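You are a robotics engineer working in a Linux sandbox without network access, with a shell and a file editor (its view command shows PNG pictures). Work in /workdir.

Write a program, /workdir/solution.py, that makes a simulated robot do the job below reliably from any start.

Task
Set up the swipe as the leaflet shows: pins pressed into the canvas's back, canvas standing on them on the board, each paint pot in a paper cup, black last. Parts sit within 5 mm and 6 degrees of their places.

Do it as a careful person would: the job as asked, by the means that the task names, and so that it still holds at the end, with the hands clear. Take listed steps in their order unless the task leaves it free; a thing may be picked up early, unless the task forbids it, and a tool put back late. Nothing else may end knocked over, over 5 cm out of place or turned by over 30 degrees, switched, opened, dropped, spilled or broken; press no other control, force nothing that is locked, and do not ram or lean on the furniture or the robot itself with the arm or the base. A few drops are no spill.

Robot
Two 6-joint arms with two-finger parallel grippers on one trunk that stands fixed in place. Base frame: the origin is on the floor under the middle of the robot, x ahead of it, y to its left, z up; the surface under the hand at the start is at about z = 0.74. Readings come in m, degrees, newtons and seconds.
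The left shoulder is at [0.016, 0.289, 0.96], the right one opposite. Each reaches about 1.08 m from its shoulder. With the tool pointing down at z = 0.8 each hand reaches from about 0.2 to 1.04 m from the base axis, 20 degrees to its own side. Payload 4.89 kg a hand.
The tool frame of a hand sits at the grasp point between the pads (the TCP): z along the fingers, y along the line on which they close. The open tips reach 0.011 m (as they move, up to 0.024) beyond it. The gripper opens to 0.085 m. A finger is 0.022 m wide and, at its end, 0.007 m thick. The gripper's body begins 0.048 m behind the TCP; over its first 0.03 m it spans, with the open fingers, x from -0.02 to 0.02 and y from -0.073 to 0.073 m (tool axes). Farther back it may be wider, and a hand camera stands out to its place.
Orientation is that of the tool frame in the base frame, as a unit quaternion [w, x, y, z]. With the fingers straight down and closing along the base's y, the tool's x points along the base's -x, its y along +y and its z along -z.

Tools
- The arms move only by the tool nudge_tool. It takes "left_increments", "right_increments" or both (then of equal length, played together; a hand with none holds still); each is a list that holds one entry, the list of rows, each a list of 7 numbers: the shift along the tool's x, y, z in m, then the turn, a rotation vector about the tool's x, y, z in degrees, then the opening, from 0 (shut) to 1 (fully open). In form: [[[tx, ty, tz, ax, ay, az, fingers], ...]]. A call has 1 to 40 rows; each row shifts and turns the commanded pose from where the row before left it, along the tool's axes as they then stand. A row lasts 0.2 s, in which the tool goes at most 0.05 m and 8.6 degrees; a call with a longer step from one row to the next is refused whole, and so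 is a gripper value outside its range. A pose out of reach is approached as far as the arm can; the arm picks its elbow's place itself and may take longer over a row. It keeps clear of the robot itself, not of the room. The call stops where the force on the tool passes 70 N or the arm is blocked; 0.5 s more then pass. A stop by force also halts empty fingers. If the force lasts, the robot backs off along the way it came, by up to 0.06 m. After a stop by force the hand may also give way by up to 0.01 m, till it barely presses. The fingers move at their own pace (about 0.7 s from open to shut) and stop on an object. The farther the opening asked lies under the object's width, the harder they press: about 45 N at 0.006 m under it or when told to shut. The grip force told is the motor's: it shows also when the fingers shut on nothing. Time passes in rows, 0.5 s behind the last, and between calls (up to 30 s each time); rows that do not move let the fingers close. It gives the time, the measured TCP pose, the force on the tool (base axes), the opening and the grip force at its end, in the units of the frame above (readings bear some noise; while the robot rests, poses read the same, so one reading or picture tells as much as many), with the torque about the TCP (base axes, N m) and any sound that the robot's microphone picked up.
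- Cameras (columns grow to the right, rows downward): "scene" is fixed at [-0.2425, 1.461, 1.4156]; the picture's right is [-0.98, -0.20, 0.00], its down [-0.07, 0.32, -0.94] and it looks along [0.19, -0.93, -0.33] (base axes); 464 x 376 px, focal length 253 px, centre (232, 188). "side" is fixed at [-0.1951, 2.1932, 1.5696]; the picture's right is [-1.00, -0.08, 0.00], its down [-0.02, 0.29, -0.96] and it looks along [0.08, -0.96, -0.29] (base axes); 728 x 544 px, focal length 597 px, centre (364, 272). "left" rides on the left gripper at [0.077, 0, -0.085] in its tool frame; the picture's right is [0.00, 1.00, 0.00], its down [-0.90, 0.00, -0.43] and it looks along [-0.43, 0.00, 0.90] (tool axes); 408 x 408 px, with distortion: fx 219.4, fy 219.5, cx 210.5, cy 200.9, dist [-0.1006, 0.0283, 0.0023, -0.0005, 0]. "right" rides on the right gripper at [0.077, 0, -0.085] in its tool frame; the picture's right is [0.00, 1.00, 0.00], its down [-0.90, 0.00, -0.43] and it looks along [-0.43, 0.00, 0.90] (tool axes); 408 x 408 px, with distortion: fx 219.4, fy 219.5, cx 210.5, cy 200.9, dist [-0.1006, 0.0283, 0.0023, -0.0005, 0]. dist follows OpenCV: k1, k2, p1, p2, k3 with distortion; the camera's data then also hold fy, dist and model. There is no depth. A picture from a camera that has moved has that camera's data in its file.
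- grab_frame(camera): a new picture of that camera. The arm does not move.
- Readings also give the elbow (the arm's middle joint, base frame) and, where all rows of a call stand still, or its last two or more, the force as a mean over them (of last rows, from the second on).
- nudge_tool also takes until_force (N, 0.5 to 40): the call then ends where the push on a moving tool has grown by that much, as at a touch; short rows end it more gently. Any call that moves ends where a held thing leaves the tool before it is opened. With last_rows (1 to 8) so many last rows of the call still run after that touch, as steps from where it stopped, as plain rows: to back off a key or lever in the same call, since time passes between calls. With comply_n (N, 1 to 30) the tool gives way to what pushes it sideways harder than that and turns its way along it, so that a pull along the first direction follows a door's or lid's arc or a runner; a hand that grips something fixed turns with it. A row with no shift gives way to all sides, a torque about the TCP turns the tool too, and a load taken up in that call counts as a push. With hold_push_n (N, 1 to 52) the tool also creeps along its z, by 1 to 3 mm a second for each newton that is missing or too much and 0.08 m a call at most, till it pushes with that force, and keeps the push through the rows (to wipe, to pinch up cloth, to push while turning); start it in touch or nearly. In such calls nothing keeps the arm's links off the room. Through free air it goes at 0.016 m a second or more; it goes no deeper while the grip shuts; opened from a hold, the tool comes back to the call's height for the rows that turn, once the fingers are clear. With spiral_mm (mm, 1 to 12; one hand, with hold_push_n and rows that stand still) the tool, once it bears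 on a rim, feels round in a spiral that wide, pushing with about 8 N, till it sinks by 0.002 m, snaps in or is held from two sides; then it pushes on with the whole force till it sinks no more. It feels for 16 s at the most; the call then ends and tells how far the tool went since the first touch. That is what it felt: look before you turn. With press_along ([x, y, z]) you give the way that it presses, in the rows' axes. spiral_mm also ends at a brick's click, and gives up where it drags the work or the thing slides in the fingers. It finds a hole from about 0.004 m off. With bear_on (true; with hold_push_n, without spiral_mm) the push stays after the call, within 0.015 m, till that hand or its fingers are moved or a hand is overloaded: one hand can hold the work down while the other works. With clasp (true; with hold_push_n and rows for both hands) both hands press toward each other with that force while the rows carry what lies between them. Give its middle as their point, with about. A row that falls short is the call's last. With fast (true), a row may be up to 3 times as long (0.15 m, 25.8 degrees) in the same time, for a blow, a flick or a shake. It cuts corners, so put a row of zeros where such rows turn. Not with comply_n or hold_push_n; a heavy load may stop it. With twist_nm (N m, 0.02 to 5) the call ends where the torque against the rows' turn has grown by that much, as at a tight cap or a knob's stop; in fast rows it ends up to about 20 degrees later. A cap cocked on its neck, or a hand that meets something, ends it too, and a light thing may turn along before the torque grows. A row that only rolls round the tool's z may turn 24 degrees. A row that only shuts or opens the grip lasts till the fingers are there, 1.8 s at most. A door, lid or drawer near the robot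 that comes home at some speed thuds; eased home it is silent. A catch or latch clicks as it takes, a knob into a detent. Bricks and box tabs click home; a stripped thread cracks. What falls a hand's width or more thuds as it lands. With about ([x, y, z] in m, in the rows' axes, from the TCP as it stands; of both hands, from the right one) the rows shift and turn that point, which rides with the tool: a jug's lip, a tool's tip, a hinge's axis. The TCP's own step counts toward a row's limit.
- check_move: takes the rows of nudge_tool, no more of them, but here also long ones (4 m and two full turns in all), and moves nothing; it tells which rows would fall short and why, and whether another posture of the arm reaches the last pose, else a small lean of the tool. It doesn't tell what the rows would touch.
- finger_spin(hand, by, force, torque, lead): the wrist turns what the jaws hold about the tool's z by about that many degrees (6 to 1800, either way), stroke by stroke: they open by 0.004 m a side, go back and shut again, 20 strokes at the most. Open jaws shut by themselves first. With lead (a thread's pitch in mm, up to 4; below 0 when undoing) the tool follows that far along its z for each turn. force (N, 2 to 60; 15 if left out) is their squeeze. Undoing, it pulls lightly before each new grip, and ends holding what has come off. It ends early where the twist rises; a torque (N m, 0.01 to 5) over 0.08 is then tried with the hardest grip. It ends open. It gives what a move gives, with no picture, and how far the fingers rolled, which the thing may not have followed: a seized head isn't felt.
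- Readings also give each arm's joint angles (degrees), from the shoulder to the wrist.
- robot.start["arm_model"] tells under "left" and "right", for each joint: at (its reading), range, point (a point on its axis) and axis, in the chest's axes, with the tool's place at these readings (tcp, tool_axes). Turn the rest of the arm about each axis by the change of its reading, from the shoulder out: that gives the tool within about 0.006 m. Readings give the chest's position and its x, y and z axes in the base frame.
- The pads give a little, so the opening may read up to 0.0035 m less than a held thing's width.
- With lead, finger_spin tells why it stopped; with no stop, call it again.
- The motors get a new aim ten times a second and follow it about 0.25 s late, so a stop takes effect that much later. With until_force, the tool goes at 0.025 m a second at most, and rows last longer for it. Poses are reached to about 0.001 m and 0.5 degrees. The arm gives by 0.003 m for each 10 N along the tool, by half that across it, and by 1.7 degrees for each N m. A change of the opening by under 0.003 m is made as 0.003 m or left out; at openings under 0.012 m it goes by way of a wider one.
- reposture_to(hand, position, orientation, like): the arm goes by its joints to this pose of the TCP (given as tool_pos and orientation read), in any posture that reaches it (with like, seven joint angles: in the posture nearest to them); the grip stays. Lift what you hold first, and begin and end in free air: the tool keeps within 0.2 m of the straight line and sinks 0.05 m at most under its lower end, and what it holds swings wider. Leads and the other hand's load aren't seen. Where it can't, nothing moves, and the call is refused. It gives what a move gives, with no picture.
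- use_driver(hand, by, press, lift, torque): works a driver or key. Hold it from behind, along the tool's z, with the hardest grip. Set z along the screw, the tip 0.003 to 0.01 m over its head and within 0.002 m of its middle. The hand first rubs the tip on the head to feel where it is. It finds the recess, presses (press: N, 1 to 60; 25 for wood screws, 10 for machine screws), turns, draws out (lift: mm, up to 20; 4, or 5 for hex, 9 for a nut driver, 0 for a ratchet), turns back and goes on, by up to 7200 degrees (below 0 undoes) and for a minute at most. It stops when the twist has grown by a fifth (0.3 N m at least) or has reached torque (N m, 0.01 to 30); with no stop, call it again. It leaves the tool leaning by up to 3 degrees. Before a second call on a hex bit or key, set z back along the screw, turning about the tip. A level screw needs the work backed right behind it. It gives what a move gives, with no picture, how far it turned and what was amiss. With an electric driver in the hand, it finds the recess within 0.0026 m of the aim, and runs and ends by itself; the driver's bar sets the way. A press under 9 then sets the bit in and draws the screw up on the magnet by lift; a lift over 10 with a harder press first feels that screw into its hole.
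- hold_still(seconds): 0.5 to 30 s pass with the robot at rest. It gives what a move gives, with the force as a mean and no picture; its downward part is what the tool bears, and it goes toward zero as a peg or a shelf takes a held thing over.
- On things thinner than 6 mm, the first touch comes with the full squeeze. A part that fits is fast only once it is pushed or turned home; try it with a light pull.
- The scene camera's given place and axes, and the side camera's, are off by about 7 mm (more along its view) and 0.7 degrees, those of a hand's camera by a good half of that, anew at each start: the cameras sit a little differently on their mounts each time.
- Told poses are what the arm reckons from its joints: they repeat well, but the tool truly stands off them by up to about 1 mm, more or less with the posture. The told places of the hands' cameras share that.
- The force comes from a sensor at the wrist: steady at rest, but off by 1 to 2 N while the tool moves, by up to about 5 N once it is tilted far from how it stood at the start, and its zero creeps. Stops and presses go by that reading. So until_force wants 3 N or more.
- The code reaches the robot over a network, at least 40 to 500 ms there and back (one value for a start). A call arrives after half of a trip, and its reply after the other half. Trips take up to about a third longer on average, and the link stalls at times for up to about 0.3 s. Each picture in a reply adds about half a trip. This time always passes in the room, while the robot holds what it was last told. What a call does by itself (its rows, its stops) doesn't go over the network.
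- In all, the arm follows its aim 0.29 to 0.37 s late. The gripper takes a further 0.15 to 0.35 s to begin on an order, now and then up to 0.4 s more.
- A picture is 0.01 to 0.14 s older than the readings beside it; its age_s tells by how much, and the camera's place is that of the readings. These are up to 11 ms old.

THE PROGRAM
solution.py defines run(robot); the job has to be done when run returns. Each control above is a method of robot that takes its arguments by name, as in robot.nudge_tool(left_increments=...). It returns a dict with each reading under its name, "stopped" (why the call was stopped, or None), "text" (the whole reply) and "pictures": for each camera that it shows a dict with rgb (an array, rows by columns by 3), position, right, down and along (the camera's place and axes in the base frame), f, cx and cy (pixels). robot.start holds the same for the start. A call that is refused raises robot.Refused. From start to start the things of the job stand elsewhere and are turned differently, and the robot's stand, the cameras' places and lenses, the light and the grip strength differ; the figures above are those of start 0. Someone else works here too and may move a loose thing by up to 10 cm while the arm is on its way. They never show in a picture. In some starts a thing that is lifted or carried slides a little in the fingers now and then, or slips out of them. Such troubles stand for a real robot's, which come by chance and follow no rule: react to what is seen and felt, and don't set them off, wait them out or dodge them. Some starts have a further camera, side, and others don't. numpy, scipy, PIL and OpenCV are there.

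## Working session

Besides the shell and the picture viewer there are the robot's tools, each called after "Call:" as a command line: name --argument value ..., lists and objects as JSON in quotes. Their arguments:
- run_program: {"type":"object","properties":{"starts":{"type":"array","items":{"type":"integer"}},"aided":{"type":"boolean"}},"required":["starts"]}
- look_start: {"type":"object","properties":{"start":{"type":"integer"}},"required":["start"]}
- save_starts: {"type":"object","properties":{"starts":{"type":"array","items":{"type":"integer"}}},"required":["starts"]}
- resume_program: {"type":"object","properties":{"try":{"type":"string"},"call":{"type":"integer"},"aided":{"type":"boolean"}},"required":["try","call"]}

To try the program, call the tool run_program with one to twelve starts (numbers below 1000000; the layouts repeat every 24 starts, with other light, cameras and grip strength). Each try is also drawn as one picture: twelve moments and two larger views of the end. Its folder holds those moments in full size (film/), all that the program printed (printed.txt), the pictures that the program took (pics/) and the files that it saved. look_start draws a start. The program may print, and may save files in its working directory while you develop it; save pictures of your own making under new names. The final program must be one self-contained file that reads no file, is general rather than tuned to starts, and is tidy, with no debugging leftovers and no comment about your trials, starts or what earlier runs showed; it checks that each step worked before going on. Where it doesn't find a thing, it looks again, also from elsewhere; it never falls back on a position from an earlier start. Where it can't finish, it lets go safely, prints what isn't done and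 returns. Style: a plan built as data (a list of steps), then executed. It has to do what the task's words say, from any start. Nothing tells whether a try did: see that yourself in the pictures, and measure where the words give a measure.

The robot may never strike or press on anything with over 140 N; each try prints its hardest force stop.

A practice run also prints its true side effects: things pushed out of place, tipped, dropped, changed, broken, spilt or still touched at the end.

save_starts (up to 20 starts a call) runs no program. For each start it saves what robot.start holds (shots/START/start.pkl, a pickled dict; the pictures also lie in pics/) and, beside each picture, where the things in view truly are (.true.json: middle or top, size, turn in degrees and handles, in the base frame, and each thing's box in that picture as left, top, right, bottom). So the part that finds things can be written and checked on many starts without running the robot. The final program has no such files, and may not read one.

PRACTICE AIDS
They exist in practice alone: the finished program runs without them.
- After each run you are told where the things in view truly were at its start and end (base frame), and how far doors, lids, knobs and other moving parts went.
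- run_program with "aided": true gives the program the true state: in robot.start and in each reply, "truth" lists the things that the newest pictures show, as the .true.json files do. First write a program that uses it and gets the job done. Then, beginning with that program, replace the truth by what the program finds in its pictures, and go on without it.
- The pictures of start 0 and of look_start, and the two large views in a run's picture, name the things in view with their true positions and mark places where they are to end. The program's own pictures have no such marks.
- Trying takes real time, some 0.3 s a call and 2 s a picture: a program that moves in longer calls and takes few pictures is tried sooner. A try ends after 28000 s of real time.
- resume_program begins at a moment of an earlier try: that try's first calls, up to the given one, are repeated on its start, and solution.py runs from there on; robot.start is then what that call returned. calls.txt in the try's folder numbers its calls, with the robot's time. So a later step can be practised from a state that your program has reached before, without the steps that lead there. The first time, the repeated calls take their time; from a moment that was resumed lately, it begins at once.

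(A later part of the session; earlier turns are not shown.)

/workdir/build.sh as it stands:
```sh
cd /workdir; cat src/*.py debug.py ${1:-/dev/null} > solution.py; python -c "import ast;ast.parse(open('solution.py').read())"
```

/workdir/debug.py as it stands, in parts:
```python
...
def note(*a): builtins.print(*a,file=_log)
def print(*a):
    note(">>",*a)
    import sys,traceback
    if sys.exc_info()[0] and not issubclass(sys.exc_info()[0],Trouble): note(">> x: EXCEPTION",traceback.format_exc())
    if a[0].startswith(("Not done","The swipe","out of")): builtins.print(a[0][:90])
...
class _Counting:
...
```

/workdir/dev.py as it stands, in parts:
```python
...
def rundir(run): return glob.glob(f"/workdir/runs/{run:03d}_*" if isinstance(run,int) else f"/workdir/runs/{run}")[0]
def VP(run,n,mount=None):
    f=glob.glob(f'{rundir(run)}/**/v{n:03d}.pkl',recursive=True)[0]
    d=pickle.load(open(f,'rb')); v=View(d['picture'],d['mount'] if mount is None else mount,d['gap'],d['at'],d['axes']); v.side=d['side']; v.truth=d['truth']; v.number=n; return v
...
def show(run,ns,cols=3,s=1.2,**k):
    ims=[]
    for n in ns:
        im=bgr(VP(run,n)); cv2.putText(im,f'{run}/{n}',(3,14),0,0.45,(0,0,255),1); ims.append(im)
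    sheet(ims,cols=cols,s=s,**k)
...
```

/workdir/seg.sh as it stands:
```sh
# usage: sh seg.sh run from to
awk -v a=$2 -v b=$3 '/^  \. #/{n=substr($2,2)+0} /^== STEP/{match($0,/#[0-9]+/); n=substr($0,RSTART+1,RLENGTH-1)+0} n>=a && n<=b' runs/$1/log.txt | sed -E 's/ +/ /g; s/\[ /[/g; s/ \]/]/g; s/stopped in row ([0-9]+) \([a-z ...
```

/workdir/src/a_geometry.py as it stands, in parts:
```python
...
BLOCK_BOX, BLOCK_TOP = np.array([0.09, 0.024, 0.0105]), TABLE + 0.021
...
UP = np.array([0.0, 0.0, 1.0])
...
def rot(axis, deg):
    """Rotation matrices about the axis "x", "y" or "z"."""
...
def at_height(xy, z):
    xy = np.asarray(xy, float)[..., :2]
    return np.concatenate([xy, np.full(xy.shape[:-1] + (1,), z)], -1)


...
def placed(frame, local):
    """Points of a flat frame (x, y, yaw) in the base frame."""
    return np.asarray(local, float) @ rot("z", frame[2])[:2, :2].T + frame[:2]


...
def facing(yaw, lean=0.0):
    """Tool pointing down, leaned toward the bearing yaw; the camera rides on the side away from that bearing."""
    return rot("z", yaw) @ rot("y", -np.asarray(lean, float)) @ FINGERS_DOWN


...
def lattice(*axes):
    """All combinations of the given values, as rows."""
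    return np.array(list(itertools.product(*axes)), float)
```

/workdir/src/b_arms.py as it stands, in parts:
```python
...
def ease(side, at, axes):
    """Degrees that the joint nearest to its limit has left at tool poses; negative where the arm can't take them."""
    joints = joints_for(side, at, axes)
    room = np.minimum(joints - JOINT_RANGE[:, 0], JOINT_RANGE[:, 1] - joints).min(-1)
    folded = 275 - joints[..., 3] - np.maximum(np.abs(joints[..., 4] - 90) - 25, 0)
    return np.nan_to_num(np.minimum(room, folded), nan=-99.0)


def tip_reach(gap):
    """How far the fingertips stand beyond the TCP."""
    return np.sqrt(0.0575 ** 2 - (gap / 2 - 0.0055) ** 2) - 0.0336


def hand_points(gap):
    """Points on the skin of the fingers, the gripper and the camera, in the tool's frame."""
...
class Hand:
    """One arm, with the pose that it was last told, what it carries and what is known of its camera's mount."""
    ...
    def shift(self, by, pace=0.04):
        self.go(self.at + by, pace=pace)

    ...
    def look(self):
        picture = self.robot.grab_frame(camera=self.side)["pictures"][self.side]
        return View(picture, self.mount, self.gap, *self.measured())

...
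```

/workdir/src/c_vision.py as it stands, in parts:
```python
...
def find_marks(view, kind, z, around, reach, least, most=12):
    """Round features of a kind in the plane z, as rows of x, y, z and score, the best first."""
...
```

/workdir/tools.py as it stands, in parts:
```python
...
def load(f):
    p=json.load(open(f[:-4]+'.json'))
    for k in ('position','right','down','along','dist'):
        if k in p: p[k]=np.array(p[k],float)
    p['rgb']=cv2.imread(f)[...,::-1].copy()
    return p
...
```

```bash
cd /workdir && sh seg.sh 027_start47 15 130 200; cat runs/027_start47/printed.txt | head -40
```

```text
 . #15 48.0 l [0.7918 0.0019 0.948] e[-0.2 0.6 0.5] F[0.4 0.2 0.3] g0.0853 0.0 
 look v007 left
 . #17 56.1 l [0.7821 -0.077 0.9495] e[-0.8 0.6 0.7] F[0.2 0.4 -0.2] g0.0853 0.1 
 look v008 left
 . #19 61.8 l [0.7244 -0.0383 0.9224] e[-0.1 0.1 0.8] F[-0.7 0.3 1.6] g0.0853 0.1 
 look v009 left
 mount left [0. 0.0011 0.0002 -0.1758 0.1743 0.176] [0.7505 -0.0402 -90.3392] 0.26110688014298233
 rack {2: 'empty', 1: 'empty', 0: 'empty', 4: 'empty', 3: 'empty'}
== STEP pin 1 pressed into the canvas #20 real 118 cpu 4
 . #21 66.3 l [0.749 0.1302 1.0683] e[-0.5 0.3 1.1] F[0.4 0.7 0.9] g0.0853 0.0 
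 look v010 left
 slab warm [0.7978 0.3496 0.0988] 0.57 0.98
 . #23 72.6 l [0.7688 0.3604 1.0679] e[-0.7 0.5 0.7] F[0. -0.6 1.3] g0.0853 0.1 
 look v011 left
 . #25 76.7 l [0.8626 0.3461 0.9245] e[-0.5 0.3 0.3] F[0.3 0.1 0.9] g0.0853 0.0 
 look v012 left
 plan pin [0.8466 0.3464 0.7917] [-0. -0. -1.] 0.9
 ('left', 0.038, 2.3, 35) None
 . #27 82.5 l [0.8392 0.3442 0.8458] e[-0.4 0.3 0.1] F[-0.1 0.5 1.8] g0.0381 0.0 
 look v013 left
 hover pin [-0.4997 0.4258 0.] 8.521511314599317e-30 0.81 0.77
 . #29 86.2 l [0.8392 0.3439 0.8057] e[-0.4 0. 0.2] F[-0.6 -0.4 1.8] g0.0381 0.0 
 . #30 88.4 l [0.8392 0.3441 0.8059] e[-0.4 0.2 0.4] F[-0.9 0.9 1.7] g0.0201 22.9 
 . #31 91.8 l [0.9253 0.1855 0.8319] e[-1.2 0.4 -0.3] F[-1.2 0. 0.5] g0.0201 22.9 
 look v014 left
 tight [-0.2874 0.1695 -0.5219] 0.72 0.82 0.0201 22.9
 TRUTH pin prior-true [0.7 0.3 1.1] tilt 0 3 seen-true [0. 0.7 0.9] 1
 hole None [0.9334 0.1878 0.793]
 . #33 98.0 l [0.7978 0.1984 0.9698] e[-1. 0.6 -0.3] F[-1.8 -0.1 -0.8] g0.0197 23.5 
 look v015 left
 holes [0.7941 0.2185 2.7004] ['empty', 'empty', 'empty', 'empty'] [(array([0.9473, 0.3293]), 0.83), (array([0.9069, 0.3991]), 0.3), (array([0.6826, 0.387]), 0.78), (array([0.8709, 0.3718]), 0.37)]
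 . #35 102.0 l [0.9308 0.1957 0.8335] e[-1.4 0.8 1.7] F[-1.1 1.9 6.2] g0.0201 24.1 
 look v016 left
 tight [0.6384 0.1938 0.5051] 0.61 0.76 0.0201 24.1
 TRUTH pin prior-true [-4.2 -0.5 3.1] tilt 0 20 seen-true [-1.1 0.1 1.7] 8
 hole None [0.9342 0.1881 0.793]
 . #37 106.2 l [0.799 0.1983 0.9696] e[-0.6 0.3 -0.5] F[0.5 1.2 -1.6] g0.0197 23.5 
 look v017 left
 holes [0.795 0.2188 2.6865] ['empty', 'empty', 'empty', 'empty'] [(array([0.975 , 0.3292]), 0.82), (array([0.9473, 0.3293]), 0.43), (array([0.6826, 0.387]), 0.78), (array([0.8709, 0.3718]), 0.23)]
 . #39 111.4 l [0.9268 0.1935 0.837] e[-0.3 1.5 5.5] F[-4.5 3.2 10.6] g0.0197 23.4 
 look v018 left
 tight [-0.2153 -0.4843 -0.1407] 0.45 0.61 0.0197 23.4
 TRUTH pin prior-true [3.8 2.2 -5.6] tilt 0 13 seen-true [3.7 1.4 -5.9] 1
 hole None [0.9351 0.1883 0.793]
>> pin 1 pressed into the canvas: the pin has slid in the fingers
 look v019 left
 tight [0.0277 -0.4955 -0.1596] 0.44 0.6 0.0197 23.4
 TRUTH pin prior-true [3.8 2.2 -5.6] tilt 0 13 seen-true [3.8 1.3 -5.8] 1
 . #42 116.0 l [0.9424 0.4391 0.8399] e[-0.9 0.4 -0.1] F[-1.1 1.4 0.6] g0.0197 23.3 
 look v020 left
 tight [-0.2908 -0.4221 -0.1488] 0.49 0.61 0.0197 23.3
 TRUTH pin prior-true [4.2 1.4 -5.8] tilt 0 14 seen-true [3.7 0.8 -5.7] 1
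 . #44 118.8 l [0.9428 0.4391 0.8152] e[-0.5 0.4 75.2] F[-1.8 1.7 2.8] g0.0197 23.1 @7 the force on the too
 . #45 120.4 l [0.9429 0.4391 0.8153] e[0.1 0. 0.1] F[-0.8 1. 2.] g0.0309 0.1 
 . #46 122.6 l [0.9428 0.4389 0.8552] e[0. -0.2 -0.] F[-0.3 1.4 2.] g0.0309 0.1 
 . #47 126.8 l [0.8003 0.1979 0.9698] e[-0.2 -0.4 -0.3] F[1. 0.8 -0.2] g0.0853 0.0 
 look v021 left
 holes [0.7944 0.2206 3.2219] ['empty', 'empty', 'empty', 'empty'] [(array([0.9742, 0.3293]), 0.82), (array([0.9473, 0.3293]), 0.03), (array([0.6826, 0.387]), 0.78), (array([0.8709, 0.3718]), 0.09)]
== STEP pin 1 pressed into the canvas #48 real 298 cpu 11
 . #49 131.9 l [0.9953 0.3342 0.886] e[-0.6 0. -0.2] F[-1.2 0.5 1.1] g0.0853 0.0 
 look v022 left
 plan pin [0.9738 0.3308 0.7502] [0.9782 0.1884 0.0872] 0.83
 None (5.7, 'left', (0,), 10, array([0.9399, 0.3637, 0.7502]), array([0.1884, -0.9782, 0.0872]))
 . #51 136.0 l [0.9748 0.331 0.8071] e[-0.2 0. 0.2] F[0.2 0.6 0.5] g0.0381 0.0 
 look v023 left
 hover pin [-0.3282 -0.0106 0.] 0.17049264901781952 0.82 0.71
 . #53 139.7 l [0.9747 0.3312 0.7668] e[-0.3 0.2 0.1] F[0. -0.1 1.] g0.0381 0.1 
 . #54 142.2 l [0.9748 0.3312 0.7668] e[-0.2 0.2 0.1] F[0.1 0.1 1.2] g0.0197 23.4 
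 . #55 148.2 l [0.9402 0.3623 0.7919] e[-0.1 -0.1 0.1] F[0.4 0. 0.6] g0.0197 23.5 
 look v024 left
 tight [0. 0. 0.] 0.0 0.56 0.0197 23.5
 TRUTH pin prior-true [0.1 0.1 -0.2] tilt 95 94 seen-true [0.1 0.1 -0.2] 95
 . #57 150.4 l [0.9403 0.3621 0.7869] e[-0. -0.3 0.2] F[0.1 1.1 0.7] g0.0197 23.8 
 . #58 153.3 l [0.9403 0.3626 0.7662] e[-0. 0.2 7.6] F[0.1 1.3 1.6] g0.0197 23.5 @10 the force on the to
 . #59 154.9 l [0.9403 0.3627 0.7662] e[0. 0.1 0.] F[-0.3 1.5 0.8] g0.0303 0.0 
 . #60 157.1 l [0.9404 0.3627 0.8058] e[0.1 0.1 -0.4] F[0.1 0.8 0.] g0.0303 0.0 
 . #61 162.3 l [0.9702 0.3491 0.8832] e[0.5 0.1 -0.7] F[0.1 -0.2 0.1] g0.0853 0.0 
 look v025 left
 plan pin [0.9398 0.3636 0.7502] [0.1682 -0.9819 0.0872] 0.86
 ('left', 0.038, 4.7, 50) None
 . #63 169.6 l [0.9391 0.3712 0.805] e[0.5 0.4 -0.3] F[-0.8 2.2 1.3] g0.0377 0.1 
 look v026 left
 hover pin [-0.3554 -0.2059 0.] 0.042744576091676964 0.71 0.75
 . #65 171.7 l [0.938 0.3709 0.8049] e[0.2 0.7 -0.7] F[-0.7 2.3 1.] g0.0377 0.2 
 . #66 173.8 l [0.9384 0.3709 0.7878] e[0.6 0.7 21.8] F[-0.2 2.5 1.6] g0.0377 0.1 @6 the force on the too
 . #67 175.2 l [0.9379 0.3704 0.787] e[-0.5 -0.5 20.5] F[-0.2 3.3 1.2] g0.0377 0.0 @3 the force on the too
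>> pin 1 pressed into the canvas: the fingers met something on their way to the pin
 . #68 177.2 l [0.9379 0.3708 0.8271] e[0. 0.4 0.1] F[-1.5 3.1 0.8] g0.0377 0.1 
 . #69 184.6 l [0.8003 0.1999 0.9713] e[0.4 -0.2 1.2] F[0.6 0.5 -1.1] g0.0853 0.0 
 look v027 left
 holes [0.7946 0.2204 3.2136] ['empty', 'empty', 'empty', 'empty'] [(array([0.9399, 0.3622]), 0.81), (array([0.9768, 0.5307]), 0.71), (array([0.9781, 0.4525]), 0.69), (array([0.6826, 0.387]), 0.78)]
== STEP pin 1 pressed into the canvas #70 real 437 cpu 13
 . #71 188.7 l [0.936 0.3108 0.8824] e[-0.2 -0.1 0.7] F[-0.4 0.6 0.8] g0.0853 0.1 
 look v028 left
 plan pin [0.9401 0.3632 0.7502] [0.1637 -0.9826 0.0872] 0.79
 ('left', 0.027, 6.4, 50) None
 . #73 199.0 l [0.9386 0.3699 0.8063] e[-0.3 -0.4 1.] F[-1. 2.9 1.5] g0.0269 0.1 
 look v029 left
 hover pin [-0.1098 0.139 0.] 0.5147642194288015 0.74 0.73
 . #75 201.1 l [0.9384 0.3709 0.8056] e[-0.8 -0. 1.3] F[-1.6 2.7 2.] g0.0269 0.0 
 . #76 203.2 l [0.9392 0.3703 0.7861] e[0. -0.6 22.1] F[-0.9 2.3 2.9] g0.0269 0.2 @7 the force on the too
 . #77 204.6 l [0.9393 0.3704 0.7859] e[0.1 0.1 19.4] F[0.5 2.2 4.4] g0.0269 0.1 @3 the force on the too
>> pin 1 pressed into the canvas: the fingers met something on their way to the pin
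 . #78 206.6 l [0.9389 0.3706 0.8257] e[-0.4 0.2 -0.2] F[-0.2 3.3 0.9] g0.0269 0.0 
 . #79 214.0 l [0.7998 0.2016 0.9714] e[-0.3 1.7 1.3] F[-0.1 0.1 0.4] g0.0853 0.1 
 look v030 left
 holes [0.7946 0.2204 3.2051] ['empty', 'empty', 'empty', 'empty'] [(array([0.9398, 0.362]), 0.79), (array([0.9585, 0.4293]), 0.66), (array([0.9768, 0.5307]), 0.71), (array([0.9781, 0.4525]), 0.69), (
== STEP pin 1 pressed into the canvas #80 real 521 cpu 14
 . #81 221.2 l [0.9509 0.3803 0.8816] e[-0.3 0.6 -0.8] F[0.5 0.2 0.4] g0.0853 0.0 
 look v031 left
 plan pin [0.9395 0.3635 0.7502] [0.175 -0.9807 0.0872] 0.78
 ('left', 0.038, 8.2, 50) None
 . #83 226.9 l [0.9375 0.3709 0.8046] e[-0.7 0.3 -0.7] F[-0.7 2.6 1.2] g0.0384 0.0 
 look v032 left
 hover pin [-0.1011 -0.1068 0.] 0.8819866268573644 0.7 0.76
 . #85 229.1 l [0.9377 0.3699 0.8058] e[-1.2 -0.4 -0.2] F[-1.1 2.2 1.4] g0.0384 0.1 
 . #86 231.3 l [0.9386 0.3698 0.7866] e[-0.3 -0.5 21.1] F[-0.1 2.5 2.1] g0.0384 0.1 @7 the force on the too
 . #87 232.8 l [0.9389 0.3699 0.7861] e[0.3 0.1 19.6] F[-0.6 1.9 2.2] g0.0384 0.0 @3 the force on the too
>> pin 1 pressed into the canvas: the fingers met something on their way to the pin
 . #88 234.8 l [0.9378 0.3707 0.8262] e[-1.1 0.8 0.1] F[-0.8 2.3 1.3] g0.0384 0.0 
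 . #89 242.2 l [0.8004 0.2008 0.9709] e[0.3 0.9 0.8] F[0.6 0.2 0.4] g0.0853 0.1 
 look v033 left
 holes [0.7947 0.2205 3.2052] ['empty', 'empty', 'empty', 'empty'] [(array([0.94 , 0.3624]), 0.78), (array([0.9725, 0.4556]), 0.69), (array([0.9585, 0.4293]), 0.52), (array([0.9768, 0.5307]), 0.71), (
== STEP pin 1 pressed into the canvas #90 real 577 cpu 15
 . #91 246.5 l [0.9357 0.3118 0.8816] e[-0.7 0.7 -0.1] F[0.5 0.5 0.6] g0.0853 0.0 
 look v034 left
 plan pin [0.9402 0.3631 0.7502] [0.1595 -0.9833 0.0872] 0.8
 ('left', 0.027, 10.1, 50) (8.9, 'left', (-15, 0, 15), 5, array([0.9374, 0.3344, 0.7502]), array([0.3536, 0.9313, 0.0872]))
 . #93 251.5 l [0.9433 0.3397 0.8091] e[-0.6 0.4 0.4] F[-0.1 0. -0.4] g0.0394 0.1 
 look v035 left
 hover pin [0.7905 0.6098 0.] 0.2915728230037158 0.76 0.63
 . #95 253.7 l [0.9441 0.3402 0.8092] e[-1. 0.7 0.9] F[0.1 0.8 -0.3] g0.0394 0.1 
 . #96 256.9 l [0.9439 0.3399 0.768] e[-1.2 0.4 0.3] F[-0.1 0. 0.8] g0.0394 0.0 
 . #97 259.3 l [0.9439 0.3399 0.7681] e[-1.2 0.4 0.4] F[0.2 0.2 1.2] g0.0248 23.3 
 . #98 266.6 l [0.9481 0.3553 0.7932] e[-1.1 0.6 0.1] F[-0.2 0. -0.2] g0.0248 23.7 
 look v036 left
 tight [0.4314 0.0875 0.2692] 0.32 0.33 0.0248 23.7
 TRUTH pin prior-true [-0.9 0.9 -0.1] tilt 95 95 seen-true [-0.5 1.1 0.1] 95
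 . #100 268.7 l [0.9492 0.3547 0.7881] e[-1.1 0.6 0.2] F[0.1 1.1 0.1] g0.0248 23.4 
 . #101 271.6 l [0.9497 0.3546 0.7676] e[-0.6 0.5 7.7] F[0.1 0.3 0.8] g0.0248 23.1 @10 the force on the to
 . #102 273.1 l [0.9497 0.3546 0.7677] e[0. 0. 0.1] F[-0.3 0.4 0.1] g0.036 0.1 
 . #103 275.3 l [0.9499 0.3544 0.808] e[0.2 -0.2 0.4] F[1.1 0.3 -0.2] g0.036 0.0 
 . #104 278.3 l [0.9511 0.3817 0.8828] e[-0.7 0.4 0.4] F[-0.4 0. -0.2] g0.0853 0.1 
 look v037 left
 plan pin [0.9324 0.3367 0.7502] [0.625 0.7758 0.0872] 0.8
 ('left', 0.027, 7.4, 50) None
 . #106 288.4 l [0.9277 0.3307 0.8048] e[-0.2 -0.4 -0.5] F[-0.6 -0.9 0.5] g0.0269 0.1 
 look v038 left
 hover pin [-0.4258 -0.692 0.] 0.07707420065902627 0.82 0.81
 . #108 291.9 l [0.9274 0.331 0.7656] e[-0.5 -0.1 -0.2] F[-0.7 -0.5 0.8] g0.0269 0.0 
 . #109 293.5 l [0.9274 0.331 0.7657] e[-0.5 -0.1 -0.1] F[-0.7 -0.3 1.5] g0.0201 23.3 
 . #110 299.7 l [0.9216 0.1988 0.8223] e[0.8 0. -1.1] F[-0.8 1.6 2.5] g0.0201 23.7 
 look v039 left
 tight [0.1158 -0.2316 0.3539] 0.82 0.84 0.0201 23.7
 TRUTH pin prior-true [-0.2 1.2 -1.2] tilt 0 2 seen-true [-0. 0.7 -0.8] 1
 hole [0.9359 0.1927 0.762] [0.9351 0.1913 0.793]
 . #112 301.9 l [0.9209 0.2007 0.815] e[0. -0.1 -0.8] F[-0.3 1.7 2.5] g0.0201 23.7 
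 . #113 303.5 l [0.9218 0.2013 0.8151] e[0.1 0.3 -0.4] F[-0.1 1.8 2.2] g0.0201 22.9 
 . #114 305.1 l [0.9218 0.201 0.8141] e[0.2 0.5 -1.] F[-0.3 2.3 1.9] g0.0201 23.5 
 . #115 310.9 l [0.9234 0.2001 0.7906] e[1.8 -0.4 -24.5] F[-2.1 2.1 4.3] g0.0197 22.7 @3 it sank and bears ag the left tool went since the first touch: [0.0013, -0.0001, -0.0204] heard: snap
 pressed True [1.7154 -0.7377 -21.0962] 310.9 @3 it sank and bears again, or is held from two sides
 . #116 312.5 l [0.9233 0.2001 0.7896] e[-0.1 0. -1.] F[-0.9 1.4 1.9] g0.0303 0.1 
 . #117 314.6 l [0.923 0.2002 0.8295] e[-0.4 0.1 -1.1] F[-1.3 2. 1.9] g0.0303 0.1 
 . #118 320.1 l [0.8003 0.1999 0.9698] e[0.1 -0.1 -0.3] F[1.7 0.1 0.2] g0.0847 0.2 
 look v040 left
 holes [0.7955 0.22 3.214] ['empty', 'empty', 'pin', 'empty'] [(array([0.9654, 0.4562]), 0.7), (array([0.957 , 0.4281]), 0.51), (array([0.9768, 0.5307]), 0.71), (array([0.6826, 0.387]), 0.78)]
== STEP pin 2 pressed into the canvas #119 real 747 cpu 17
 . #120 325.0 l [0.6944 0.3826 0.884] e[-0.3 -0.3 0.1] F[0.7 0.8 1.] g0.0847 0.0 
 look v041 left
 slab warm [0.6844 0.2798 -80.6778] 0.14 0.38
 plan pin [0.6825 0.3863 0.7502] [-0.9625 -0.2569 0.0872] 0.76
 ('left', 0.038, 12.2, 50) (5.0, 'left', (0,), 5, array([0.6541, 0.4513, 0.7502]), array([-0.7051, -0.7037, 0.0872]))
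 . #122 330.1 l [0.6784 0.3852 0.8064] e[-0.4 -0.1 0.2] F[0.3 0.5 1.2] g0.0381 0.1 
 look v042 left
 hover pin [0.0578 0.237 0.] 0.19627603573650032 0.91 0.8
 . #124 333.9 l [0.6788 0.3854 0.7665] e[0. 0.1 0.4] F[-0.4 0.5 0.8] g0.0381 0.1 
 . #125 336.2 l [0.6787 0.3853 0.7665] e[-0.1 -0. 0.4] F[-0.4 0.7 0.9] g0.0197 23.1 
 . #126 339.9 l [0.6509 0.4488 0.7922] e[-0.5 0.5 0.7] F[0.6 0.1 0.6] g0.0197 23.5 
 look v043 left
 tight [-0.1114 0.2982 -0.1877] 0.95 0.94 0.0197 23.5
 TRUTH pin prior-true [-0.2 0.1 0.1] tilt 95 95 seen-true [-0.2 0.7 0.2] 95
 . #128 342.1 l [0.6524 0.4481 0.7858] e[0. 0.5 0.1] F[0.5 0. 0.8] g0.0197 23.5 
 . #129 344.9 l [0.6518 0.448 0.766] e[-0.6 0.4 7.8] F[0.2 0.4 1.6] g0.0197 23.8 @10 the force on the to
 . #130 346.5 l [0.6518 0.448 0.766] e[0. 0. 0.] F[0.3 0.4 0.7] g0.0303 0.0 
Not done:
```

```bash
cd /workdir && cat > tmp1.py <<'E'
from dev import *
show('027_start47',[9,10,11,12,13,14,15,16,17],cols=3,s=1.1)
E
python tmp1.py; ls shots | tr '\n' ' '
```

```text
0 1 10 11 12 13 14 15 16 17 18 19 2 20 21 22 23 3 4 5 6 7 8 9 
```

View /workdir/pics/a.png

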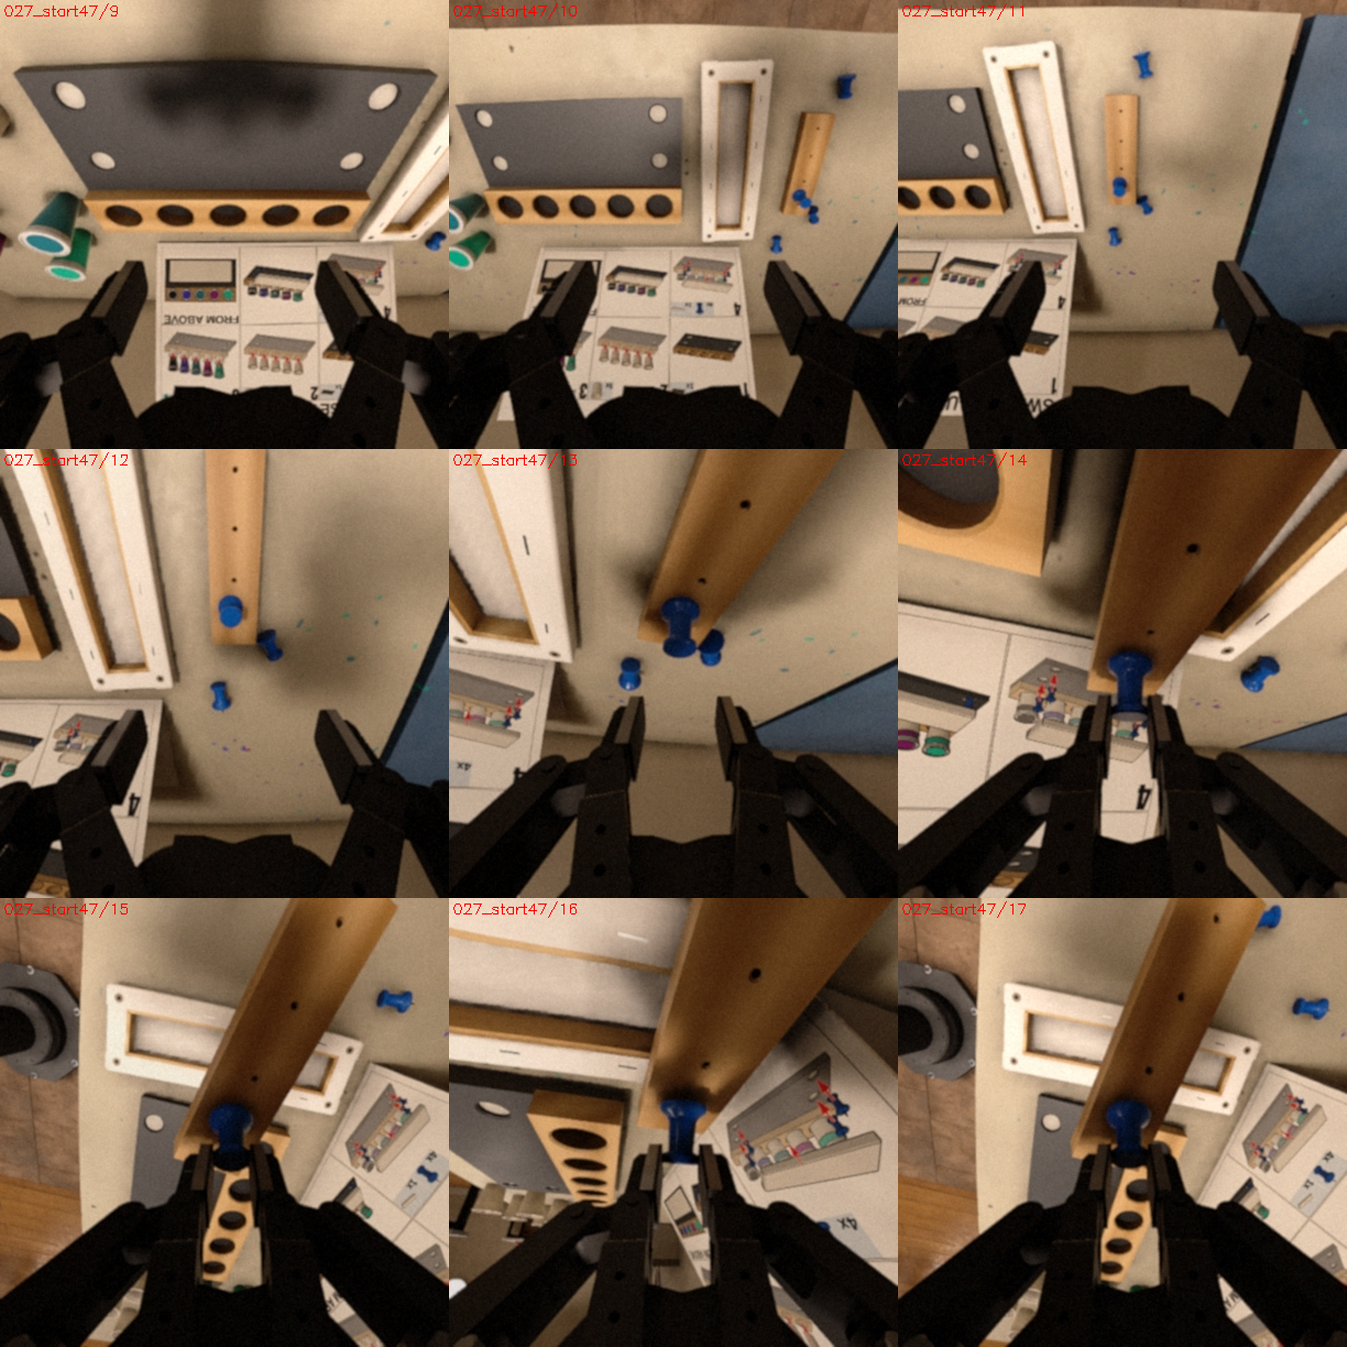

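```bash
cd /workdir && ls shots/23 shots/23/pics; python - <<'E'
import json,glob
for s in range(24):
    f=glob.glob(f'shots/{s}/**/*scene*.true.json',recursive=True)
    d=json.load(open(f[0]))
    d=d if isinstance(d,list) else d.get('things',d)
    if s==23:
        for t in d: print({k:v for k,v in t.items() if k!='box'})
    print(s,[ (t['name'][:12],t.get('centre'),t.get('tilt')) for t in d if 'pin' in t['name'] and t['centre'][2]>0.756 ])
E
```

```text
shots/23:
pics
start.pkl

shots/23/pics:
000_left.json
000_left.png
000_left.true.json
000_right.json
000_right.png
000_right.true.json
000_scene.json
000_scene.png
000_scene.true.json
000_side.json
000_side.png
000_side.true.json
0 []
1 []
2 []
3 []
4 []
5 []
6 []
7 []
8 []
9 []
10 []
11 []
12 []
13 []
14 [('blue push pi', [0.888, 0.458, 0.757], 111)]
15 []
16 []
17 []
18 []
19 [('blue push pi', [0.926, 0.386, 0.77], 0)]
20 [('blue push pi', [0.814, 0.361, 0.77], 1)]
21 []
22 []
{'name': 'narrow canvas', 'centre': [0.794, 0.219, 0.751], 'size': [0.305, 0.102, 0.022], 'yaw': 3.0, 'tilt': 0, 'foot_top_z': [0.74, 0.762]}
{'name': 'small paper cup', 'centre': [0.649, -0.271, 0.768], 'size': [0.054, 0.054, 0.055], 'yaw': -96.0, 'tilt': 0, 'foot_top_z': [0.74, 0.795]}
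{'name': 'green paint pot', 'centre': [0.952, -0.289, 0.778], 'size': [0.058, 0.058, 0.076], 'yaw': -80.0, 'tilt': 0, 'foot_top_z': [0.74, 0.816]}
{'name': 'small paper cup', 'centre': [0.673, -0.365, 0.768], 'size': [0.054, 0.054, 0.055], 'yaw': 17.0, 'tilt': 0, 'foot_top_z': [0.74, 0.795]}
{'name': 'magenta paint pot', 'centre': [0.957, -0.455, 0.778], 'size': [0.058, 0.058, 0.076], 'yaw': -92.0, 'tilt': 0, 'foot_top_z': [0.74, 0.816]}
{'name': 'small paper cup', 'centre': [0.709, -0.475, 0.768], 'size': [0.054, 0.054, 0.055], 'yaw': 8.0, 'tilt': 0, 'foot_top_z': [0.74, 0.795]}
{'name': 'teal paint pot', 'centre': [0.865, -0.267, 0.778], 'size': [0.058, 0.058, 0.076], 'yaw': 4.0, 'tilt': 0, 'foot_top_z': [0.74, 0.816]}
{'name': 'small paper cup', 'centre': [0.73, -0.28, 0.768], 'size': [0.054, 0.054, 0.055], 'yaw': -89.0, 'tilt': 0, 'foot_top_z': [0.74, 0.795]}
{'name': 'violet paint pot', 'centre': [0.819, -0.498, 0.778], 'size': [0.058, 0.058, 0.076], 'yaw': -6.0, 'tilt': 0, 'foot_top_z': [0.74, 0.816]}
{'name': 'small paper cup', 'centre': [0.766, -0.375, 0.768], 'size': [0.054, 0.054, 0.055], 'yaw': 15.0, 'tilt': 0, 'foot_top_z': [0.74, 0.795]}
{'name': 'black paint pot', 'centre': [0.864, -0.402, 0.778], 'size': [0.058, 0.058, 0.076], 'yaw': -6.0, 'tilt': 0, 'foot_top_z': [0.74, 0.816]}
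{'name': 'blue push pin', 'centre': [0.846, 0.347, 0.77], 'size': [0.026, 0.026, 0.044], 'yaw': -107.0, 'tilt': 3, 'foot_top_z': [0.748, 0.793]}
{'name': 'blue push pin', 'centre': [0.662, 0.381, 0.752], 'size': [0.026, 0.026, 0.044], 'yaw': 89.0, 'tilt': 95, 'foot_top_z': [0.734, 0.769]}
{'name': 'blue push pin', 'centre': [0.968, 0.334, 0.752], 'size': [0.026, 0.026, 0.044], 'yaw': 116.0, 'tilt': 95, 'foot_top_z': [0.734, 0.769]}
{'name': 'blue push pin', 'centre': [0.888, 0.389, 0.752], 'size': [0.026, 0.026, 0.044], 'yaw': 114.0, 'tilt': 95, 'foot_top_z': [0.732, 0.771]}
23 [('blue push pi', [0.846, 0.347, 0.77], 3)]
```

```bash
cd /workdir && cat resume.sh; cat > exp.py <<'E'

def run(robot):
    robot=_Counting(robot)
    h=Hand(robot,'left'); h.opening=0.012
    h.robot.hold_still(seconds=1)
    def rd(tag):
        r=h.robot.hold_still(seconds=1); note(tag,r['left_tool_pos'],r['left_contact_force'],r['left_wrist_torque'],[ (t['name'],t['centre'],t['tilt']) for t in r.get('truth',[]) if 'pin' in t['name'] or 'block' in t['name']])
    rd('start')
    h.look()
    for k in range(8):
        h.shift(UP*0.0025,0.001); rd(k); 
        if k in (1,3,7): v=h.look(); note([ (t['name'],t['centre'],t['tilt']) for t in v.truth if 'pin' in t['name'] or 'block' in t['name']])
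E
sh build.sh exp.py; sed -n 28,33p runs/027_start47/calls.txt | cut -c1-200
```

```text
# usage: sh resume.sh runs/NNN_startK CALL [extra]
cd /workdir; f=$(printf "%s/s%03d.pkl" $1 $2); (echo "RESUME='$(base64 -w0 $f)'"; cat ${3:-/dev/null}) > /tmp/res.py; sh build.sh /tmp/res.py
28 82.8 s grab_frame
29 86.2 s nudge_tool
30 88.4 s nudge_tool
31 91.8 s nudge_tool
32 92.2 s grab_frame
33 98.0 s nudge_tool
```

Call:
resume_program --try "027_start47" --call 30 --aided true

```text
start 47: the program ran to its end; ended at 125 s after 22 calls; force stops 0; side effects: pour pin is still touched; picture: runs/028_start47/film.png
truly, at the start (base frame, m): narrow canvas middle [0.794, 0.219, 0.751], turned 3.0 degrees; small paper cup middle [0.649, -0.271, 0.768], turned -96.0 degrees; green paint pot middle [0.952, -0.289, 0.778], turned -80.0 degrees; small paper cup middle [0.673, -0.365, 0.768], turned 17.0 degrees; magenta paint pot middle [0.957, -0.455, 0.778], turned -92.0 degrees; small paper cup middle [0.709, -0.475, 0.768], turned 8.0 degrees; teal paint pot middle [0.865, -0.267, 0.778], turned 4.0 degrees; small paper cup middle [0.73, -0.28, 0.768], turned -89.0 degrees; violet paint pot middle [0.819, -0.498, 0.778], turned -6.0 degrees; small paper cup middle [0.766, -0.375, 0.768], turned 15.0 degrees; black paint pot middle [0.864, -0.402, 0.778], turned -6.0 degrees; blue push pin middle [0.846, 0.347, 0.77], turned -107.0 degrees; blue push pin middle [0.662, 0.381, 0.752], turned 89.0 degrees; blue push pin middle [0.968, 0.334, 0.752], turned 116.0 degrees; pin block middle [0.797, 0.35, 0.75], turned -90.0 degrees; pouring board middle [0.796, -0.04, 0.757], turned -90.0 degrees
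truly, at the end (base frame, m): narrow canvas middle [0.794, 0.219, 0.751], turned 3.0 degrees; small paper cup middle [0.649, -0.271, 0.768], turned -96.0 degrees; green paint pot middle [0.952, -0.289, 0.778], turned -80.0 degrees; small paper cup middle [0.673, -0.365, 0.768], turned 17.0 degrees; magenta paint pot middle [0.957, -0.455, 0.778], turned -92.0 degrees; small paper cup middle [0.709, -0.475, 0.768], turned 8.0 degrees; teal paint pot middle [0.865, -0.267, 0.778], turned 4.0 degrees; small paper cup middle [0.73, -0.28, 0.768], turned -89.0 degrees; violet paint pot middle [0.819, -0.498, 0.778], turned -6.0 degrees; small paper cup middle [0.766, -0.375, 0.768], turned 15.0 degrees; black paint pot middle [0.864, -0.402, 0.778], turned -6.0 degrees; blue push pin middle [0.844, 0.347, 0.792], turned -117.0 degrees; blue push pin middle [0.968, 0.334, 0.752], turned 116.0 degrees; blue push pin middle [0.886, 0.393, 0.752], turned 114.0 degrees; pin block middle [0.796, 0.355, 0.762], turned -94.0 degrees; leaflet middle [1.071, 0.047, 0.873], turned -90.0 degrees
```

```bash
cd /workdir && grep -v '^  \. ' runs/028_start47/log.txt | cut -c1-300; cat > tmp1.py <<'E'
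from dev import *
show('028_start47',[1,2,3,4],cols=4,s=1.0)
E
python tmp1.py
```

```text
start [0.8391, 0.3441, 0.8058] [-1.1, 0.6, 1.2] [-0.09, 0.0, -0.03] [('blue push pin', [0.846, 0.347, 0.771], 4), ('blue push pin', [0.662, 0.381, 0.752], 95), ('blue push pin', [0.968, 0.334, 0.752], 95), ('pin block', [0.796, 0.353, 0.75], 0)]
  look v001 left
0 [0.8389, 0.3446, 0.8077] [-0.4, -0.4, 0.7] [0.01, 0.11, 0.06] [('blue push pin', [0.844, 0.347, 0.774], 9), ('blue push pin', [0.968, 0.334, 0.752], 95), ('blue push pin', [0.886, 0.393, 0.752], 95), ('pin block', [0.794, 0.358, 0.751], 2)]
1 [0.8391, 0.3441, 0.8106] [-0.8, -0.1, 0.8] [-0.06, 0.05, 0.0] [('blue push pin', [0.844, 0.347, 0.777], 8), ('blue push pin', [0.968, 0.334, 0.752], 95), ('blue push pin', [0.886, 0.393, 0.752], 95), ('pin block', [0.794, 0.356, 0.752], 1)]
  look v002 left
[('blue push pin', [0.844, 0.347, 0.777], 8), ('blue push pin', [0.968, 0.334, 0.752], 95), ('blue push pin', [0.886, 0.393, 0.752], 95), ('pin block', [0.794, 0.356, 0.752], 1)]
2 [0.8393, 0.3441, 0.8131] [-0.7, -0.1, 0.5] [-0.03, 0.0, 0.01] [('blue push pin', [0.844, 0.347, 0.779], 8), ('blue push pin', [0.968, 0.334, 0.752], 95), ('blue push pin', [0.886, 0.393, 0.752], 95), ('pin block', [0.795, 0.356, 0.754], 2)]
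3 [0.8394, 0.3443, 0.8155] [-1.0, 0.1, 0.5] [-0.05, 0.0, -0.02] [('blue push pin', [0.844, 0.347, 0.782], 9), ('blue push pin', [0.968, 0.334, 0.752], 95), ('blue push pin', [0.886, 0.393, 0.752], 95), ('pin block', [0.795, 0.355, 0.755], 3)]
  look v003 left
[('blue push pin', [0.844, 0.347, 0.782], 9), ('blue push pin', [0.968, 0.334, 0.752], 95), ('blue push pin', [0.886, 0.393, 0.752], 95), ('pin block', [0.795, 0.355, 0.755], 3)]
4 [0.8394, 0.344, 0.818] [-0.4, 0.3, 0.4] [-0.09, 0.02, -0.03] [('blue push pin', [0.844, 0.347, 0.784], 9), ('blue push pin', [0.968, 0.334, 0.752], 95), ('blue push pin', [0.886, 0.393, 0.752], 95), ('pin block', [0.795, 0.355, 0.757], 4)]
5 [0.8394, 0.3441, 0.8205] [-0.7, -0.5, 0.5] [0.01, 0.03, 0.02] [('blue push pin', [0.844, 0.347, 0.786], 9), ('blue push pin', [0.968, 0.334, 0.752], 95), ('blue push pin', [0.886, 0.393, 0.752], 95), ('pin block', [0.795, 0.354, 0.758], 5)]
6 [0.8395, 0.3443, 0.8234] [-0.5, -0.3, 0.3] [0.01, 0.03, 0.01] [('blue push pin', [0.844, 0.347, 0.789], 9), ('blue push pin', [0.968, 0.334, 0.752], 95), ('blue push pin', [0.886, 0.393, 0.752], 95), ('pin block', [0.796, 0.355, 0.76], 6)]
7 [0.8397, 0.3443, 0.8259] [-0.2, -0.3, 0.5] [0.0, 0.09, 0.04] [('blue push pin', [0.844, 0.347, 0.792], 9), ('blue push pin', [0.968, 0.334, 0.752], 95), ('blue push pin', [0.886, 0.393, 0.752], 95), ('pin block', [0.796, 0.355, 0.762], 7)]
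  look v004 left
[('blue push pin', [0.844, 0.347, 0.792], 9), ('blue push pin', [0.968, 0.334, 0.752], 95), ('blue push pin', [0.886, 0.393, 0.752], 95), ('pin block', [0.796, 0.355, 0.762], 7)]
```

View /workdir/pics/a.png

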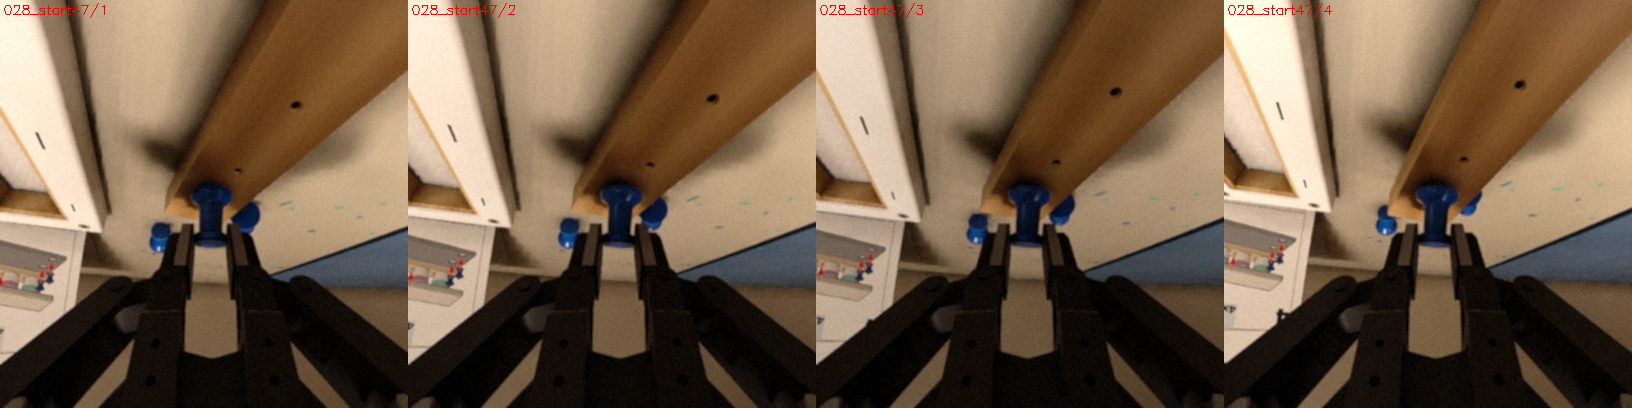

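```bash
cd /workdir && cat > tmp1.py <<'E'
from dev import *
v=VP('027_start47',12)
fr=np.array([0.7978,0.3496,0.0988])
m=find_marks(v,'hole',BLOCK_TOP,fr,0.1,0.1,8)
print((m[:,:2]-fr[:2])@rot('z',fr[2])[:2,:2],m[:,3])
for run in ['027_start43','026_start44']:
    d=rundir(run)
    os.system(f"grep -n -E 'slab warm|plan pin' {d}/log.txt | head -8")
for s in range(24):
    d=json.load(open(f'shots/{s}/pics/000_scene.true.json'))
    names=set()
    for c in ('scene','left','side'):
        f=f'shots/{s}/pics/000_{c}.true.json'
        if os.path.exists(f):
            b=[t for t in json.load(open(f)) if 'block' in t['name']]
            if b: break
    if not b: print(s,'?'); continue
    b=b[0]; fr=np.array([*b['centre'][:2],b['yaw']+90])
    out=[]
    for x in (-0.08,-0.04,0,0.04,0.08):
        p=at_height(placed(fr,[x,0]),BLOCK_TOP)
        L=lattice(np.arange(0,360,10),np.arange(0,81,5)); ax=facing(*L.T)
        e=ease('right',p-ax[:,:,2]*tip_reach(0)+UP*0.01,ax)
        ok=e>3
        out.append(int(L[ok,1].min()) if ok.any() else None)
    print(s,b['centre'],b['yaw'],out)
E
python tmp1.py
```

```text
31:   slab warm [  0.8629   0.4064 -17.51  ] 0.62 0.96
36:   plan pin  [0.7493 0.3984 0.7502] [-0.9961  0.015   0.0872] 0.78
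56:   plan pin  [0.9255 0.3864 0.7917] [-0. -0. -1.] 0.9
81:   plan pin  [1.0321 0.4235 0.7502] [-0.9944 -0.0597  0.0872] 0.88
99:   plan pin  [0.9338 0.5058 0.7502] [ 0.0538 -0.9947  0.0872] 0.89
127:   plan pin  [0.7303 0.4774 0.7502] [-0.5354 -0.8401  0.0872] 0.82
151:   plan pin  [0.7254 0.1467 0.7502] [-0.9393 -0.332   0.0872] 0.8
169:   plan pin  [0.696  0.4185 0.7502] [-0.151  -0.9847  0.0872] 0.86
31:   slab warm [0.855  0.3868 0.4608] 0.55 1.0
38:   plan pin  [0.7603 0.474  0.7502] [-0.2768  0.957   0.0872] 0.82
63:   plan pin  [1.0988 0.272  0.7502] [-0.9759 -0.2001  0.0872] 0.86
81:   plan pin  [0.7823 0.5075 0.7502] [-0.1745 -0.9808  0.0872] 0.81
106:   plan pin  [1.0713 0.4119 0.7502] [ 0.1367 -0.9868  0.0872] 0.89
125:   plan pin  [0.9768 0.4904 0.7502] [ 0.9951 -0.0467  0.0872] 0.88
149:   plan pin  [0.8146 0.3195 0.7502] [0.1036 0.9908 0.0872] 0.81
167:   plan pin  [0.6974 0.475  0.7502] [-0.2717 -0.9584  0.0872] 0.84
[[-0.024   0.001 ]
 [ 0.0821  0.0299]
 [-0.069   0.0011]
 [ 0.021  -0.    ]
 [ 0.047   0.0059]
 [ 0.0119 -0.072 ]
 [-0.0031 -0.073 ]
 [ 0.0469 -0.0711]] [0.9406 0.9363 0.9357 0.9216 0.8811 0.7197 0.6994 0.6924]Traceback (most recent call last):
  File "/workdir/tmp1.py", line 15, in <module>
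    b=[t for t in json.load(open(f)) if 'block' in t['name']]
                                                   ~^^^^^^^^
TypeError: string indices must be integers, not 'str'
```

```bash
cd /workdir && cat > tmp1.py <<'E'
from dev import *
for s in range(24):
    b=None
    for c in ('scene','left','side'):
        f=f'shots/{s}/pics/000_{c}.true.json'
        if os.path.exists(f):
            d=json.load(open(f)); d=d if isinstance(d,list) else d.get('things',d)
            b=[t for t in d if 'block' in t['name']]
            if b: break
    if not b: print(s,'?'); continue
    b=b[0]; fr=np.array([*b['centre'][:2],b['yaw']+90])
    out=[]
    for x in (-0.08,-0.04,0,0.04,0.08):
        p=at_height(placed(fr,[x,0]),BLOCK_TOP)
        L=lattice(np.arange(0,360,10),np.arange(0,81,5)); ax=facing(*L.T)
        e=ease('right',p-ax[:,:,2]*tip_reach(0)+UP*0.01,ax)
        ok=e>3
        out.append(int(L[ok,1].min()) if ok.any() else None)
    print(s,b['centre'],b['yaw'],out)
E
python tmp1.py
```

```text
0 ?
1 ?
2 [0.797, 0.35, 0.75] -90.0 [25, 30, 40, None, None]
3 [0.787, 0.365, 0.75] -84.0 [25, 30, 45, None, None]
4 [0.797, 0.35, 0.75] -90.0 [25, 30, 40, None, None]
5 [0.797, 0.35, 0.75] -90.0 [25, 30, 40, None, None]
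6 [0.847, 0.3, 0.75] -90.0 [25, 30, 40, None, None]
7 [0.748, 0.285, 0.75] -60.0 [0, 10, 15, 25, 40]
8 [0.797, 0.45, 0.75] -90.0 [None, None, None, None, None]
9 ?
10 [0.839, 0.35, 0.75] -82.0 [30, 40, None, None, None]
11 [0.847, 0.25, 0.75] -90.0 [15, 20, 30, 40, None]
12 [0.797, 0.35, 0.75] -90.0 [25, 30, 40, None, None]
13 [0.847, 0.25, 0.75] -90.0 [15, 20, 30, 40, None]
14 [0.785, 0.455, 0.75] -89.0 [55, None, None, None, None]
15 ?
16 [0.847, 0.4, 0.75] -90.0 [50, None, None, None, None]
17 [0.797, 0.45, 0.75] -90.0 [None, None, None, None, None]
18 ?
19 ?
20 [0.855, 0.387, 0.75] -90.0 [50, None, None, None, None]
21 ?
22 [0.812, 0.389, 0.75] -67.0 [30, 40, None, None, None]
23 ?
```

```bash
cd /workdir && cat > tmp1.py <<'E'
from dev import *
from scipy.spatial.distance import cdist
v=VP('027_start47',13)
print(v.tool_at,v.tool_axes)
lat=np.array([0.8392,0.3441,0.8059]); L=lat+hand_points(0.02)@v.tool_axes.T
fr=np.array([0.7978,0.3496,0.0988])
for x in (-0.08,-0.06,-0.04,0):
  for y in (-0.012,0):
    p=at_height(placed(fr,[x,y]),BLOCK_TOP)
    P=lattice(np.arange(0,360,10),np.arange(0,66,5)); ax=facing(*P.T)
    at=p-ax[:,:,2]*tip_reach(0)
    e=np.minimum(ease('right',at,ax),ease('right',at+UP*0.04,ax))
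    res=[(round(cdist(at[k]+hand_points(0)@ax[k].T,L).min(),3),P[k].tolist(),round(e[k],1)) for k in np.flatnonzero(e>3)]
    print(x,y,sorted(res)[::-1][:3],min(res,key=lambda r:r[1][1]) if res else None)
E
python tmp1.py
```

```text
[0.8392 0.3442 0.8458] [[-0.7706 -0.34    0.5391]
 [-0.2797  0.9404  0.1934]
 [-0.5727 -0.0018 -0.8198]]
-0.08 -0.012 [(np.float64(0.029), [0.0, 65.0], np.float64(4.0)), (np.float64(0.027), [10.0, 65.0], np.float64(17.5)), (np.float64(0.026), [0.0, 60.0], np.float64(10.8))] (np.float64(0.005), [40.0, 20.0], np.float64(3.0))
-0.08 0 [(np.float64(0.029), [10.0, 65.0], np.float64(15.0)), (np.float64(0.027), [20.0, 65.0], np.float64(19.9)), (np.float64(0.027), [10.0, 60.0], np.float64(18.5))] (np.float64(0.002), [30.0, 25.0], np.float64(7.7))
-0.06 -0.012 [(np.float64(0.018), [10.0, 65.0], np.float64(14.7)), (np.float64(0.016), [20.0, 65.0], np.float64(19.6)), (np.float64(0.014), [10.0, 60.0], np.float64(18.2))] (np.float64(0.007), [30.0, 25.0], np.float64(4.4))
-0.06 0 [(np.float64(0.017), [10.0, 65.0], np.float64(8.1)), (np.float64(0.014), [20.0, 65.0], np.float64(17.6)), (np.float64(0.014), [10.0, 60.0], np.float64(12.7))] (np.float64(0.004), [30.0, 30.0], np.float64(10.7))
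-0.04 -0.012 [(np.float64(0.01), [80.0, 65.0], np.float64(18.1)), (np.float64(0.009), [50.0, 30.0], np.float64(13.1)), (np.float64(0.009), [40.0, 40.0], np.float64(26.4))] (np.float64(0.005), [30.0, 30.0], np.float64(7.7))
-0.04 0 [(np.float64(0.01), [60.0, 45.0], np.float64(26.6)), (np.float64(0.009), [40.0, 30.0], np.float64(3.8)), (np.float64(0.009), [20.0, 65.0], np.float64(14.8))] (np.float64(0.009), [40.0, 30.0], np.float64(3.8))
0 -0.012 [(np.float64(0.009), [40.0, 45.0], np.float64(17.3)), (np.float64(0.008), [70.0, 65.0], np.float64(13.6)), (np.float64(0.008), [40.0, 50.0], np.float64(20.9))] (np.float64(0.007), [30.0, 40.0], np.float64(5.7))
0 0 [(np.float64(0.008), [30.0, 45.0], np.float64(5.2)), (np.float64(0.007), [70.0, 65.0], np.float64(7.3)), (np.float64(0.007), [60.0, 65.0], np.float64(14.6))] (np.float64(0.006), [50.0, 40.0], np.float64(4.5))
```

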